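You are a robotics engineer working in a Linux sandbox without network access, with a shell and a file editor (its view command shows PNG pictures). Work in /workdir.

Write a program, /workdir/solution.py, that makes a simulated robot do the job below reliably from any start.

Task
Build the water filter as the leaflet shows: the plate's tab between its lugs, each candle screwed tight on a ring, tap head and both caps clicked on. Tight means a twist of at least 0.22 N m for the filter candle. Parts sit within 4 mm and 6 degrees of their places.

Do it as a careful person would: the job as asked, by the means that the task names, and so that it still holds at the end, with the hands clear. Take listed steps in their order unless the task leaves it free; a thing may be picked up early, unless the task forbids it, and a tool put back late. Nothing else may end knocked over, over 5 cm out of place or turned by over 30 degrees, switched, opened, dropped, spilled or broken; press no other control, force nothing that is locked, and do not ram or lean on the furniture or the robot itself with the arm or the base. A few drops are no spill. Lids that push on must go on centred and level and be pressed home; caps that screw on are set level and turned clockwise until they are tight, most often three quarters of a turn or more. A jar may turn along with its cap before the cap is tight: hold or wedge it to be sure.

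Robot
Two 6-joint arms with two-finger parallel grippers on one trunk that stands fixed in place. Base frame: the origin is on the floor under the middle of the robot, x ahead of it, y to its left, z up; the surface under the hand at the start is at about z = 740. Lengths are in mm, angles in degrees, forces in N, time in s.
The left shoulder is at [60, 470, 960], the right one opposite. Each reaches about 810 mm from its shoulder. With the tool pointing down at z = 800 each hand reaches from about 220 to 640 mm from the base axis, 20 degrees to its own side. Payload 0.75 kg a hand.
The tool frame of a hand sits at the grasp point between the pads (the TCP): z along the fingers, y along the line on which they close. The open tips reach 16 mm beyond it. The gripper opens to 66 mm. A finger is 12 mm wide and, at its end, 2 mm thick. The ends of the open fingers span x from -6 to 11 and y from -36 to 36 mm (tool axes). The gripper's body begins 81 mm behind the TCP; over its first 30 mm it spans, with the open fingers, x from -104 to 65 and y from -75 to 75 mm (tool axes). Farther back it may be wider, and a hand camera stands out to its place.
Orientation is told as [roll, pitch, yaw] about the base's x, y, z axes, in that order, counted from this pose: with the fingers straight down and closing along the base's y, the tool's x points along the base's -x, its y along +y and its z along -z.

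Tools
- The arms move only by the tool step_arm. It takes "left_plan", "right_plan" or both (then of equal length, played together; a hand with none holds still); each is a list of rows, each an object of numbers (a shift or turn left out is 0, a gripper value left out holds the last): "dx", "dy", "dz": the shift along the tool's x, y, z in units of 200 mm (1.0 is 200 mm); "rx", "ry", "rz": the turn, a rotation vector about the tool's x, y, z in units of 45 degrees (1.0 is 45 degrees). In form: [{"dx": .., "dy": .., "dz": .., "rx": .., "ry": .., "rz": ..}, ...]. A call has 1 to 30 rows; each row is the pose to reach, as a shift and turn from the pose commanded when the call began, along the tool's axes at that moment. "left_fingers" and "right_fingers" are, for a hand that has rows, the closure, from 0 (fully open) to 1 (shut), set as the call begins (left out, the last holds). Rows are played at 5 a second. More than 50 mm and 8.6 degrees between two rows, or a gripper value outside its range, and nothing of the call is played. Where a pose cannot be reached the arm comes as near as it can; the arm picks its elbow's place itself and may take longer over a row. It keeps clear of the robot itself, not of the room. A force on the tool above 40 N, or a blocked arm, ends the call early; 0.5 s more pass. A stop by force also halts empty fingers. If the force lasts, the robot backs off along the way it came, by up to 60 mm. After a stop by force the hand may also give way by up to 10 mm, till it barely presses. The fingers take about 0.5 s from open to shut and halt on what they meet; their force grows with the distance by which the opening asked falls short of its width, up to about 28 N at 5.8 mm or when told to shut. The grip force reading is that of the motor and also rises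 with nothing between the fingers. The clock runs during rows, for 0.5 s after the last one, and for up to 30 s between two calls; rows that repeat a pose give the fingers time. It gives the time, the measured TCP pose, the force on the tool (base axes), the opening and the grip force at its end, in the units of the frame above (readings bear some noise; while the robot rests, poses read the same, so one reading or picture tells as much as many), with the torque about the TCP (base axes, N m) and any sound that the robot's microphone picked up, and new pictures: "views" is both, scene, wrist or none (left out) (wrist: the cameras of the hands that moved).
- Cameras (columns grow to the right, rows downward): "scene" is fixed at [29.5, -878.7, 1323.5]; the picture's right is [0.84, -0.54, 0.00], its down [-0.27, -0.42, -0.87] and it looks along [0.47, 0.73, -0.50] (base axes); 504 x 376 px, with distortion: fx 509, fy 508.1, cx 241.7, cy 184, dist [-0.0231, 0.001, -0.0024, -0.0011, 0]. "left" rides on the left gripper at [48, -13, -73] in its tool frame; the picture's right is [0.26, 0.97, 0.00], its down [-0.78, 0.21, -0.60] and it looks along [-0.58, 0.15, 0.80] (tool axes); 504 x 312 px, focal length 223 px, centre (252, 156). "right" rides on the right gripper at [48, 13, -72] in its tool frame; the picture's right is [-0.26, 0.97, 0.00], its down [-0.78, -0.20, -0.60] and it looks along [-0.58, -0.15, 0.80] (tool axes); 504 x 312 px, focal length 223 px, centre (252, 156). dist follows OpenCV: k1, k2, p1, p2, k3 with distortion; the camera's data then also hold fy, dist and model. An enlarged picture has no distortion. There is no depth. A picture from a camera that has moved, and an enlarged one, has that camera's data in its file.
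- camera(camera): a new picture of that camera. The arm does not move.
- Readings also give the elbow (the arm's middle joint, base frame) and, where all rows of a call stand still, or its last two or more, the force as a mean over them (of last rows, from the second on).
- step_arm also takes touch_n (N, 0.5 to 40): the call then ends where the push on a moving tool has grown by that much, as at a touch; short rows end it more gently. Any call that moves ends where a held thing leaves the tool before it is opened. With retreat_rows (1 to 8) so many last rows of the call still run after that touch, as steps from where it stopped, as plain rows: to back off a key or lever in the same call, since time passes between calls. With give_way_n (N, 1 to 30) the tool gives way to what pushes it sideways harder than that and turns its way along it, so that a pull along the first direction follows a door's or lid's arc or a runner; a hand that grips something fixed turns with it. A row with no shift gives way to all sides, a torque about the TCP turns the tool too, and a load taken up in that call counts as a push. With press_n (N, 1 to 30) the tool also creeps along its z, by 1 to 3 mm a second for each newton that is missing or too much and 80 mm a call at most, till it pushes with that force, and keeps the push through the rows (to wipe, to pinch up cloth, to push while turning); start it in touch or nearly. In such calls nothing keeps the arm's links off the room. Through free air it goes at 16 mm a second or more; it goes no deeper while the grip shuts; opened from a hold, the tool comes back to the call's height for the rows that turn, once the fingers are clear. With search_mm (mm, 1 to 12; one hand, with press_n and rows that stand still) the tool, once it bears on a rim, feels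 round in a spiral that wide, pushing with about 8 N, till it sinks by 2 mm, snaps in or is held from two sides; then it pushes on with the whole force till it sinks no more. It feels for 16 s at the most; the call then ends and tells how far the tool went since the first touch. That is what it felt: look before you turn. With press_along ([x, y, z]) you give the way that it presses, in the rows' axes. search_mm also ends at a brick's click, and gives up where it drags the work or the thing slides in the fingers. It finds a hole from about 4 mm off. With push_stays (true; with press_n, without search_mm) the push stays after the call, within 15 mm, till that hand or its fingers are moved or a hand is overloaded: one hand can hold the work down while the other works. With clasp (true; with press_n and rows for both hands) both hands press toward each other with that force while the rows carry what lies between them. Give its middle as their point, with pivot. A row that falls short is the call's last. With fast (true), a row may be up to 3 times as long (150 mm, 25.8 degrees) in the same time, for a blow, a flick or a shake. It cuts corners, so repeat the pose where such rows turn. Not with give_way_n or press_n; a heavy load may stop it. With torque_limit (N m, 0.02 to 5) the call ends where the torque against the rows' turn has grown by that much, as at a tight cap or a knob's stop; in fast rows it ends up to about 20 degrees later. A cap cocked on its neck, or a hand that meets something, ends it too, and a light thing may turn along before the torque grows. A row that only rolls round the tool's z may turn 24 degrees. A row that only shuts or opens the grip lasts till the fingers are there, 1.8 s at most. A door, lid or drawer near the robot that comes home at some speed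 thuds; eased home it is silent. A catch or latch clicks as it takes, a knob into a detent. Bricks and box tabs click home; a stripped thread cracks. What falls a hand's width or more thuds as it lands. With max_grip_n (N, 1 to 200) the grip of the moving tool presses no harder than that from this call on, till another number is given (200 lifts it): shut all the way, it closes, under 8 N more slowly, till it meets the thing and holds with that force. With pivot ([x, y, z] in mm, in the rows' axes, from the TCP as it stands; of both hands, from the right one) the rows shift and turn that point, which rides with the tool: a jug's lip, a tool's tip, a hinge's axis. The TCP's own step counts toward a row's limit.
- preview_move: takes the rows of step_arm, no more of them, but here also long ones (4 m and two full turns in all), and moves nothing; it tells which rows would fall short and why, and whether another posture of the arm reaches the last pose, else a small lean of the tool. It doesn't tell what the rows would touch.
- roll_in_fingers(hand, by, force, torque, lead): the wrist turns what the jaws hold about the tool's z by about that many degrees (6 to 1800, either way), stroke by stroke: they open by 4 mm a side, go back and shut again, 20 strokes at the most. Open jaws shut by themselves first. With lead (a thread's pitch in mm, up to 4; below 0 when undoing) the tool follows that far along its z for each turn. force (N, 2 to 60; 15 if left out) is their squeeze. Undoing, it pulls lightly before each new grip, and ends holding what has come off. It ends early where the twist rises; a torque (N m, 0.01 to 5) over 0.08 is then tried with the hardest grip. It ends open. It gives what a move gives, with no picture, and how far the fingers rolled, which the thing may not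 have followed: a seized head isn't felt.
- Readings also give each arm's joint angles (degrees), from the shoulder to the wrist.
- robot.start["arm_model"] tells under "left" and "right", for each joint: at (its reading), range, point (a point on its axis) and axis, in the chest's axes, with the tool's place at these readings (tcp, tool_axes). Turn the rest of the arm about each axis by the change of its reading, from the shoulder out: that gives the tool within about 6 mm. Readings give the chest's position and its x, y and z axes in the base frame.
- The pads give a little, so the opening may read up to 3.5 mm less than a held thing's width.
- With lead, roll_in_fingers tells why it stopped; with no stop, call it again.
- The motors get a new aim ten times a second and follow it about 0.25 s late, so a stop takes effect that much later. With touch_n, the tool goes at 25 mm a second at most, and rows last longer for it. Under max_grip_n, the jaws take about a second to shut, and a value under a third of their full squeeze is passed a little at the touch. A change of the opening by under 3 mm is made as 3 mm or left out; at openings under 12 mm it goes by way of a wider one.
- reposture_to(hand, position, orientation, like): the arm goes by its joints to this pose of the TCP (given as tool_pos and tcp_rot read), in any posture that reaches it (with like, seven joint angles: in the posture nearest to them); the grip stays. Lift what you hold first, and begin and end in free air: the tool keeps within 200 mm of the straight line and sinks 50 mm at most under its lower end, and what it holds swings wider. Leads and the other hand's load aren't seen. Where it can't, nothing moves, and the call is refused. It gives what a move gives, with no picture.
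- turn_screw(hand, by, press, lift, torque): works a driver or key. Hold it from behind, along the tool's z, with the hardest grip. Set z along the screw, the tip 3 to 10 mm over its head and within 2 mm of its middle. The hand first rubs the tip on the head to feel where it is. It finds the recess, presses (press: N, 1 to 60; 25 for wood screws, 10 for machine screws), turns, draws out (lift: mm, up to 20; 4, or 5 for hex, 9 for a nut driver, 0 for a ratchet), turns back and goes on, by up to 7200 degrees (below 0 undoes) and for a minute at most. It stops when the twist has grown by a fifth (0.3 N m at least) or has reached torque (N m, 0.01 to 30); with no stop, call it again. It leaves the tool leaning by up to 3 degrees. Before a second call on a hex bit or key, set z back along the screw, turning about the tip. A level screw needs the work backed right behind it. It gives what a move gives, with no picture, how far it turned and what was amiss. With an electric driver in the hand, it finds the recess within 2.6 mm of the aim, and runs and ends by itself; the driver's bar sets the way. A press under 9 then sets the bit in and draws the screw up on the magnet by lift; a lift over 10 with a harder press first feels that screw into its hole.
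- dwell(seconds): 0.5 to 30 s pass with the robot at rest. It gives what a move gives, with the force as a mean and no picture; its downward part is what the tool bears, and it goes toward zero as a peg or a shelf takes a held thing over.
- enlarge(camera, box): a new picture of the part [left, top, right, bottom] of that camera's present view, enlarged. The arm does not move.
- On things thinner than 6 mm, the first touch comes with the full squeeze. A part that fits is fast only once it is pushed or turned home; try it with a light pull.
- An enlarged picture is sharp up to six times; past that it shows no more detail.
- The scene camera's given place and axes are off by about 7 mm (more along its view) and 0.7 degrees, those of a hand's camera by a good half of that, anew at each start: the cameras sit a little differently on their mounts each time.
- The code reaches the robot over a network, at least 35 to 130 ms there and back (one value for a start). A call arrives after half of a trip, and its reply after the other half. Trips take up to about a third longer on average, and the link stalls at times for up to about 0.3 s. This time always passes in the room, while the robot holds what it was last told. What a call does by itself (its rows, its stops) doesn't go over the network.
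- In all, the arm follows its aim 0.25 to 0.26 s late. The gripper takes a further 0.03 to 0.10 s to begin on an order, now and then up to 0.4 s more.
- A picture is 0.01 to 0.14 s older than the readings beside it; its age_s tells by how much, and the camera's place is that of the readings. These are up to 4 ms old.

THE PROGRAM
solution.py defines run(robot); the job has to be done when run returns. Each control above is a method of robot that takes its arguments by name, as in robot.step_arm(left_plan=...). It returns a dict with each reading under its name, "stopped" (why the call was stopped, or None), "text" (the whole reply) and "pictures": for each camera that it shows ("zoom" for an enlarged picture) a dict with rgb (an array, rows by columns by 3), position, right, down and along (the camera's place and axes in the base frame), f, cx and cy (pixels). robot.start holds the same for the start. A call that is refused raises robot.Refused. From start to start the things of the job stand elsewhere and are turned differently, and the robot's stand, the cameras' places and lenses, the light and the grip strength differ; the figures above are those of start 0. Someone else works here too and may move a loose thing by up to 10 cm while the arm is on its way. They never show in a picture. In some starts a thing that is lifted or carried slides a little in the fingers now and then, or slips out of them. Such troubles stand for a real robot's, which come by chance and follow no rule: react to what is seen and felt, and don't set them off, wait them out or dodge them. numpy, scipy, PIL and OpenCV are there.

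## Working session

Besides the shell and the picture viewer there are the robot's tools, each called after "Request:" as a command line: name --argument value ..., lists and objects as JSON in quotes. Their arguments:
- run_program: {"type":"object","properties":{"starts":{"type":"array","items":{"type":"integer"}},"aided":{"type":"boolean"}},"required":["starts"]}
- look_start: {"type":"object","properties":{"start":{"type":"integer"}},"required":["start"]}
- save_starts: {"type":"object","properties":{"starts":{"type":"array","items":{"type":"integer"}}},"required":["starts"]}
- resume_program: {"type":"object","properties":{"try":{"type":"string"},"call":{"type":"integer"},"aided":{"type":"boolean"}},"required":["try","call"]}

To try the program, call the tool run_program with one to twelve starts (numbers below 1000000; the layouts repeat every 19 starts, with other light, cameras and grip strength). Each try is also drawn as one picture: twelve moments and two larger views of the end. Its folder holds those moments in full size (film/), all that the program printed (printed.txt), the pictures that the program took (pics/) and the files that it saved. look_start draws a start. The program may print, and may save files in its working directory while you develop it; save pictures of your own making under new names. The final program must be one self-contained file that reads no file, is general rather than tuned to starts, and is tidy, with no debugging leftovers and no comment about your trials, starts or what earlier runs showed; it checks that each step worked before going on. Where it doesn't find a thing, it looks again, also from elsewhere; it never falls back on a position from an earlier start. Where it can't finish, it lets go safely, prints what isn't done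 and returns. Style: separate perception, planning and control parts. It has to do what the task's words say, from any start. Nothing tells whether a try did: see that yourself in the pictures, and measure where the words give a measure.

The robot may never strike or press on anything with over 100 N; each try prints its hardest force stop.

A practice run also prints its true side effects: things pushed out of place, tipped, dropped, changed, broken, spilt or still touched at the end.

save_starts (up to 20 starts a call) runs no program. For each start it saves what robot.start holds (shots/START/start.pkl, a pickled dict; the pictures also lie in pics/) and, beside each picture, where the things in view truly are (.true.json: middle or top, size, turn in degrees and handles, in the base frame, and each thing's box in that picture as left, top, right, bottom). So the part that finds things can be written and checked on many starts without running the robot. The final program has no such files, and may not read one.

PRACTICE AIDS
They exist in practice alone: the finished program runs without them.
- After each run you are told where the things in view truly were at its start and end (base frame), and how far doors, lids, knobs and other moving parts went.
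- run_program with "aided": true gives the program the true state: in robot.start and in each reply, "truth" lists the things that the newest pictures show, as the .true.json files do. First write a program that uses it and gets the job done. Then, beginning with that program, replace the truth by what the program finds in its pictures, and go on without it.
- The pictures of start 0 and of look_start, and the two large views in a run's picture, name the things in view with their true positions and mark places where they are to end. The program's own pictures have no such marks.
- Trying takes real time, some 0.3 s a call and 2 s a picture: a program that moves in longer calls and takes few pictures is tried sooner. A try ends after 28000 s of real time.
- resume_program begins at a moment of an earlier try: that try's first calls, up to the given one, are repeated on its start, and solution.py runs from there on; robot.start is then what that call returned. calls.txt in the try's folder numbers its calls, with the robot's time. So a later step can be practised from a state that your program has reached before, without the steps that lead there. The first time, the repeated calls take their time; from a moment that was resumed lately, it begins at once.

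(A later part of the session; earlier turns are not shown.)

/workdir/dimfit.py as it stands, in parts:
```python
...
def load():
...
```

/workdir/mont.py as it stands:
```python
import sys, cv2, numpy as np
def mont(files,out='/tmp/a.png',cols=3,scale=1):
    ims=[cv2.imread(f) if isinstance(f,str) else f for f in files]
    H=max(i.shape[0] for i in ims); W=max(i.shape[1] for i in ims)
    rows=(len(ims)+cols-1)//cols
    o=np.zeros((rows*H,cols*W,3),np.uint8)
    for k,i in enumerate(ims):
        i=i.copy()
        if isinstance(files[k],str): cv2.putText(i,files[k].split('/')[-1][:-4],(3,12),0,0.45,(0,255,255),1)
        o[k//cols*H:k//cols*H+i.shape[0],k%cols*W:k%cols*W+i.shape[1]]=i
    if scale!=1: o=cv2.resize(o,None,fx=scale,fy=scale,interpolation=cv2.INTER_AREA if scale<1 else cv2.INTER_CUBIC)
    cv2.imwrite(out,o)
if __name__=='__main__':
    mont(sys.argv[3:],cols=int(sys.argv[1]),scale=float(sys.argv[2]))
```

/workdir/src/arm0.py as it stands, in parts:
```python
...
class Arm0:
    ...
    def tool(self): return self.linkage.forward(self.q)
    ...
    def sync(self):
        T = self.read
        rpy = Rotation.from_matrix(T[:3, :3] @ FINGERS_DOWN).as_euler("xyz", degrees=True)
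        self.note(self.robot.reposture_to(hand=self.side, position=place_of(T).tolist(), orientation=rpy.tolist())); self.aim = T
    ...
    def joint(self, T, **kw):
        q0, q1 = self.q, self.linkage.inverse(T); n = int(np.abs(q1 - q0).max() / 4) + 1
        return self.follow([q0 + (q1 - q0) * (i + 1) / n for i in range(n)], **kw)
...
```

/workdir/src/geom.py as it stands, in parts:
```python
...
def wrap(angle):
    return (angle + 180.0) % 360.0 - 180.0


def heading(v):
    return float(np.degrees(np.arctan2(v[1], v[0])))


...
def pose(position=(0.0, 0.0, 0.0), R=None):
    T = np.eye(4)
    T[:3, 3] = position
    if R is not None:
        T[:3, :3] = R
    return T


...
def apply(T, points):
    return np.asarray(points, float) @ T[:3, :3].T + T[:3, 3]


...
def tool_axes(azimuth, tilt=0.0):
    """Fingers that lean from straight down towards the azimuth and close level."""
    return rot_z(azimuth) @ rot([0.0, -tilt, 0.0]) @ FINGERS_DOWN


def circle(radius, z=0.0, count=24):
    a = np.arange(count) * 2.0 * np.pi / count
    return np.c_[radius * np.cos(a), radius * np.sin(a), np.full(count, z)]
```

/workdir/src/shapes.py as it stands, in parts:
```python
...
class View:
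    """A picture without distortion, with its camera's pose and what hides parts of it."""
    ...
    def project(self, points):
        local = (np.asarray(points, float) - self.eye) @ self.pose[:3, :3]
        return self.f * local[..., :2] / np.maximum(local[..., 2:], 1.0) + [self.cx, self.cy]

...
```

```bash
cd /workdir
cat > solution.py <<'E'
import sys; sys.path[:0]=['/workdir/src']
from dev import *
from arm0 import *
def run(robot):
    A=Arm0(robot,'right'); A.sync(); B=Arm0(robot,'left'); B.sync()
    def sv(n,p): cv2.imwrite(n+'.png',p['rgb'][...,::-1])
    A.joint(pose([400,-640,1100],tool_axes(-20,0))); sv('a',robot.camera(camera='right')['pictures']['right'])
    A.joint(pose([300,-560,1050],tool_axes(-20,-10))); sv('b',robot.camera(camera='right')['pictures']['right'])
    A.joint(pose([420,-220,1120],tool_axes(20,15))); sv('c',robot.camera(camera='right')['pictures']['right'])
    B.joint(pose([420,260,1120],tool_axes(-10,15))); sv('d',robot.camera(camera='left')['pictures']['left'])
    B.joint(pose([380,500,1000],tool_axes(0,0)))
    sc=robot.camera(camera='scene')['pictures']['scene']; v=View(sc); az=heading(v.pose[:3,2])
    for k,a in enumerate((az-90,az+180)):
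        T=pose([400,-120,1040],tool_axes(a if abs(wrap(a))<120 else a+180,0)); A.joint(T); u,w=v.project(A.tool[:3,3]+[0,0,110])
        p=robot.enlarge(camera='scene',box=[u-130,max(w-97,0),u+130,max(w-97,0)+194])['pictures']['zoom']; z=View(p); im=p['rgb'][...,::-1].copy()
        for x in range(-100,101,50):
            for zz in range(0,-251,-50):
                P=apply(A.tool,[x,0,zz] if k==0 else [0,x,zz]); cv2.circle(im,tuple(map(int,z.project(P))),2,(0,0,255) if x else (0,255,0),-1)
        cv2.imwrite(f'e{k}.png',im)
E
```

```text
(no output)
```

Request:
run_program --starts '[5]' --aided true

```text
start 5: the program ran to its end; ended at 26 s after 16 calls; force stops 0; side effects: none; picture: runs/010_start5/film.png
truly, at the start (base frame, mm): filter tank middle [521.0, -23.0, 848.0], turned -90.0 degrees; candle plate middle [560.0, 182.0, 780.0], turned -90.0 degrees; sealing ring middle [435.0, -139.0, 762.0], turned -90.0 degrees; sealing ring middle [436.0, -209.0, 762.0], turned -90.0 degrees; sealing ring middle [436.0, -279.0, 762.0], turned -90.0 degrees; filter barrel middle [571.0, -238.0, 819.0], turned -90.0 degrees; filter lid middle [445.0, 384.0, 766.0], turned 12.0 degrees; strainer cup middle [612.0, 336.0, 773.0], turned 158.0 degrees; filter candle middle [612.0, -393.0, 803.0], turned -90.0 degrees; filter candle middle [517.0, -393.0, 803.0], turned -90.0 degrees; filter candle middle [422.0, -394.0, 803.0], turned -90.0 degrees; dust cap middle [374.0, 161.0, 760.0], turned -90.0 degrees; tap head middle [379.0, 71.0, 766.0], turned -90.0 degrees; vent cap middle [366.0, -174.0, 761.0], turned -90.0 degrees; black work board middle [490.0, -23.0, 754.0], turned -90.0 degrees
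truly, at the end (base frame, mm): filter tank middle [521.0, -23.0, 848.0], turned -90.0 degrees; candle plate middle [560.0, 182.0, 780.0], turned -90.0 degrees; sealing ring middle [435.0, -139.0, 762.0], turned -90.0 degrees; sealing ring middle [436.0, -209.0, 762.0], turned -90.0 degrees; sealing ring middle [436.0, -279.0, 762.0], turned -90.0 degrees; filter barrel middle [571.0, -238.0, 819.0], turned -90.0 degrees; filter lid middle [445.0, 384.0, 766.0], turned 12.0 degrees; strainer cup middle [612.0, 336.0, 773.0], turned 158.0 degrees; filter candle middle [612.0, -393.0, 803.0], turned -90.0 degrees; filter candle middle [517.0, -393.0, 803.0], turned -90.0 degrees; filter candle middle [422.0, -394.0, 803.0], turned -90.0 degrees; dust cap middle [374.0, 161.0, 760.0], turned -90.0 degrees; tap head middle [379.0, 71.0, 766.0], turned -90.0 degrees; vent cap middle [366.0, -174.0, 761.0], turned -90.0 degrees; black work board middle [490.0, -23.0, 754.0], turned -90.0 degrees; enamel tumbler middle [595.0, 735.0, 778.0], turned -90.0 degrees
```

```bash
cd /workdir && d=$(ls -d runs/*_start5 | tail -1) && python3 mont.py 3 1 $d/a.png $d/b.png $d/c.png $d/d.png $d/e0.png $d/e1.png
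```

```text
(no output)
```

View /tmp/a.png

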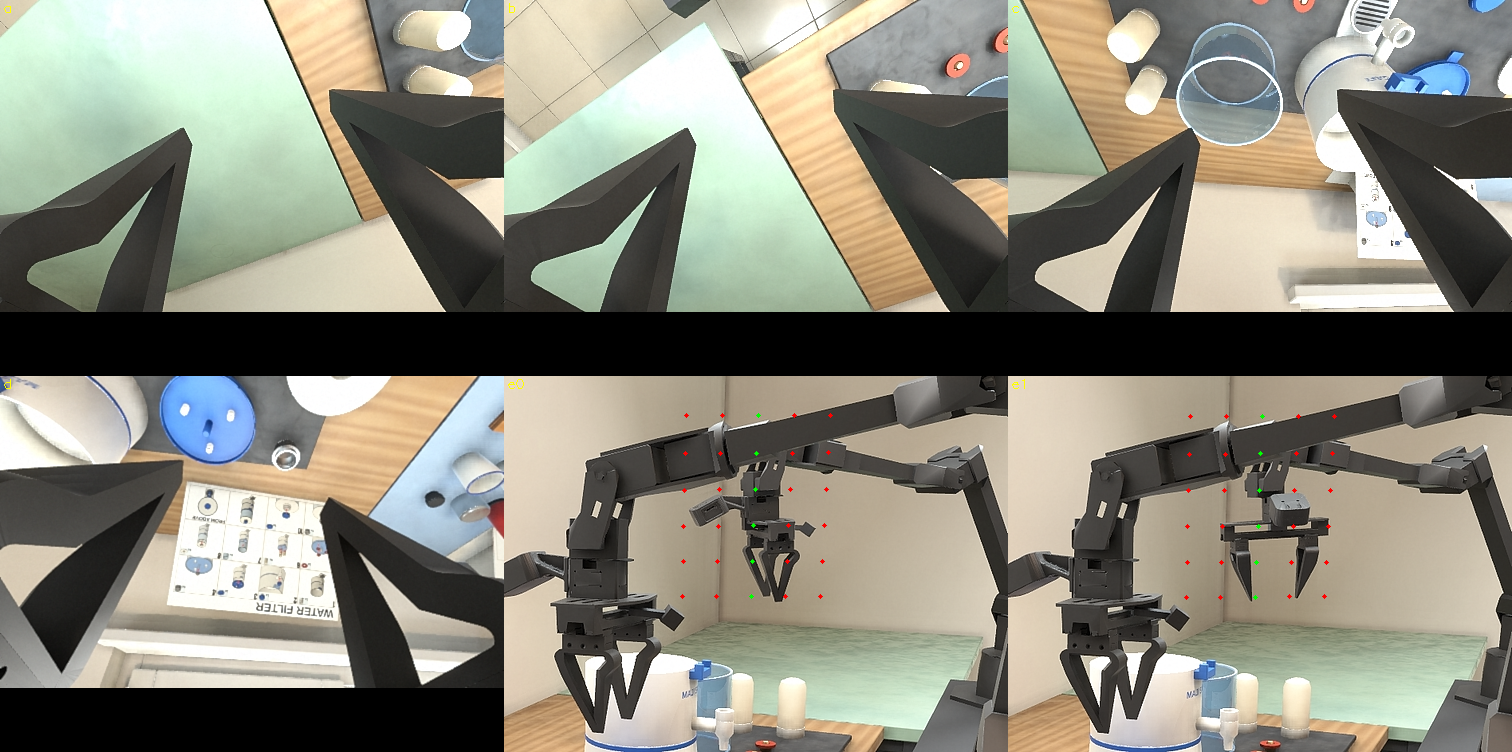

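```bash
cd /workdir && python3 - <<'E'
import pickle,numpy as np
s=pickle.load(open('shots/5/start.pkl','rb'))
print([k for k in s]); p=s['pictures']['right']; print({k:v for k,v in p.items() if k!='rgb'})
print(s['text'][:1500])
import json; print(json.dumps(s['arm_model']['right'])[:900])
D,LOG,_,_=pickle.load(open('runs/007_start5/data.pkl','rb')); print({k:v for k,v in D[-1]['pic'].items() if k!='rgb'}); print({k:v for k,v in D[0]['pic'].items() if k!='rgb'})
E
ls runs/00[2-5]*/pics runs/00[3-5]*/ | head -80
```

```text
['stopped', 'text', 'time', 'left_tool_pos', 'left_tcp_rot', 'left_contact_force', 'left_moment', 'left_grip_width', 'left_grasp_force', 'left_joint angles', 'left_elbow', 'right_tool_pos', 'right_tcp_rot', 'right_contact_force', 'right_moment', 'right_grip_width', 'right_grasp_force', 'right_joint angles', 'right_elbow', 'chest position', 'chest axes', 'pictures', 'arm_model']
{'position': array([ 277.1, -126.2, 1072.8]), 'right': array([ 0.256 ,  0.9666, -0.01  ]), 'down': array([ 0.7807, -0.2007,  0.5918]), 'along': array([ 0.57  , -0.1593, -0.8061]), 'f': 223.1, 'cx': 252.0, 'cy': 156.0, 'age_s': 0.024}
time: 0.0
left_tool_pos: [327.0, 134.7, 1000.5]
left_tcp_rot: [0.5, 0.5, 0.0]
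left_contact_force: [0.3, 0.0, 0.6]
left_moment: [0.02, 0.06, 0.02]
left_grip_width: 66.0
left_grasp_force: 0.1
left_joint angles: [51.4, 14.7, 0.0, 82.0, 0.1, 84.1, 51.4]
left_elbow: [143.0, 365.9, 1235.0]
right_tool_pos: [325.0, -139.9, 1000.8]
right_tcp_rot: [-0.5, 0.5, 0.0]
right_contact_force: [0.0, 0.0, 0.0]
right_moment: [0.03, -0.04, 0.0]
right_grip_width: 66.0
right_grasp_force: 0.1
right_joint angles: [51.2, 13.5, 0.0, 83.6, 0.1, 83.6, 51.2]
right_elbow: [140.3, -370.1, 1238.0]
chest position: [0.2, 0.1, 959.8]
chest axes: [[1.0, 0.0004, 0.0], [-0.0004, 1.0, 0.0], [0.0, 0.0, 1.0]]
{"at": [51.2, 13.52, 0.0, 83.63, 0.1, 83.56, 51.21], "range": [[-175.0, 175.0], [-104.0, 70.0], [0.0, 0.0], [2.0, 178.0], [-175.0, 175.0], [-105.0, 126.0], [-175.0, 175.0]], "point": [[60.0, -470.0, -48.1], [60.0, -470.0, 0.0], [60.0, -470.0, 0.0], [140.2, -370.2, 277.8], [264.6, -215.6, 252.9], [326.7, -138.2, 240.4], [325.8, -139.1, 135.7]], "axis": [[0.0, 0.0, 1.0], [-0.7794, 0.6266, 0.0], [0.0, 0.0, 0.0], [-0.7794, 0.6266, 0.0], [0.6217, 0.7733, -0.1245], [-0.7792, 0.6267, 0.0017], [-0.0092, -0.0087, -0.9999]], "slides": [false, false, false, false, false, false, false], "tcp": [325.0, -140.0, 40.7], "tool_axes": [[-1.0, 0.0012, 0.0084], [0.0011, 1.0, -0.0087], [-0.0084, -0.0087, -0.9999]]}
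{'position': array([ 262.8, -288.9,  913.4]), 'right': array([-0.7165,  0.6955,  0.0537]), 'down': array([0.5149, 0.4754, 0.7134]), 'along': array([ 0.4706,  0.5388, -0.6988]), 'f': 1115.4, 'cx': 261.0, 'cy': 120.5, 'age_s': 0.047}
{'position': array([  33.8, 1279. , 1204.9]), 'right': array([-0.9159, -0.4014,  0.    ]), 'down': array([-0.1   ,  0.2283, -0.9684]), 'along': array([ 0.3887, -0.887 , -0.2492]), 'f': 1186.9, 'cx': 195.4, 'cy': 202.9, 'age_s': 0.023}
runs/002_start5/pics:
000_left.json
000_left.png
000_right.json
000_right.png
000_scene.json
000_scene.png

runs/003_start5/:
calls.txt
film
film.png
pics
printed.txt
solution.py
z0.png
z1.png
z10.png
z11.png
z12.png
z2.png
z3.png
z4.png
z5.png
z6.png
z7.png
z8.png
z9.png

runs/003_start5/pics:
000_left.json
000_left.png
000_right.json
000_right.png
000_scene.json
000_scene.png
001_zoom.json
001_zoom.png
002_zoom.json
002_zoom.png
003_zoom.json
003_zoom.png
004_zoom.json
004_zoom.png
005_zoom.json
005_zoom.png
006_zoom.json
006_zoom.png
007_zoom.json
007_zoom.png
008_zoom.json
008_zoom.png
009_zoom.json
009_zoom.png
010_zoom.json
010_zoom.png
011_zoom.json
011_zoom.png
012_zoom.json
012_zoom.png
013_zoom.json
013_zoom.png

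runs/004_start5/:
calls.txt
film
film.png
pics
printed.txt
solution.py

runs/004_start5/pics:
000_left.json
000_left.png
000_right.json
000_right.png
000_scene.json
000_scene.png
032_right.json
032_right.png
```

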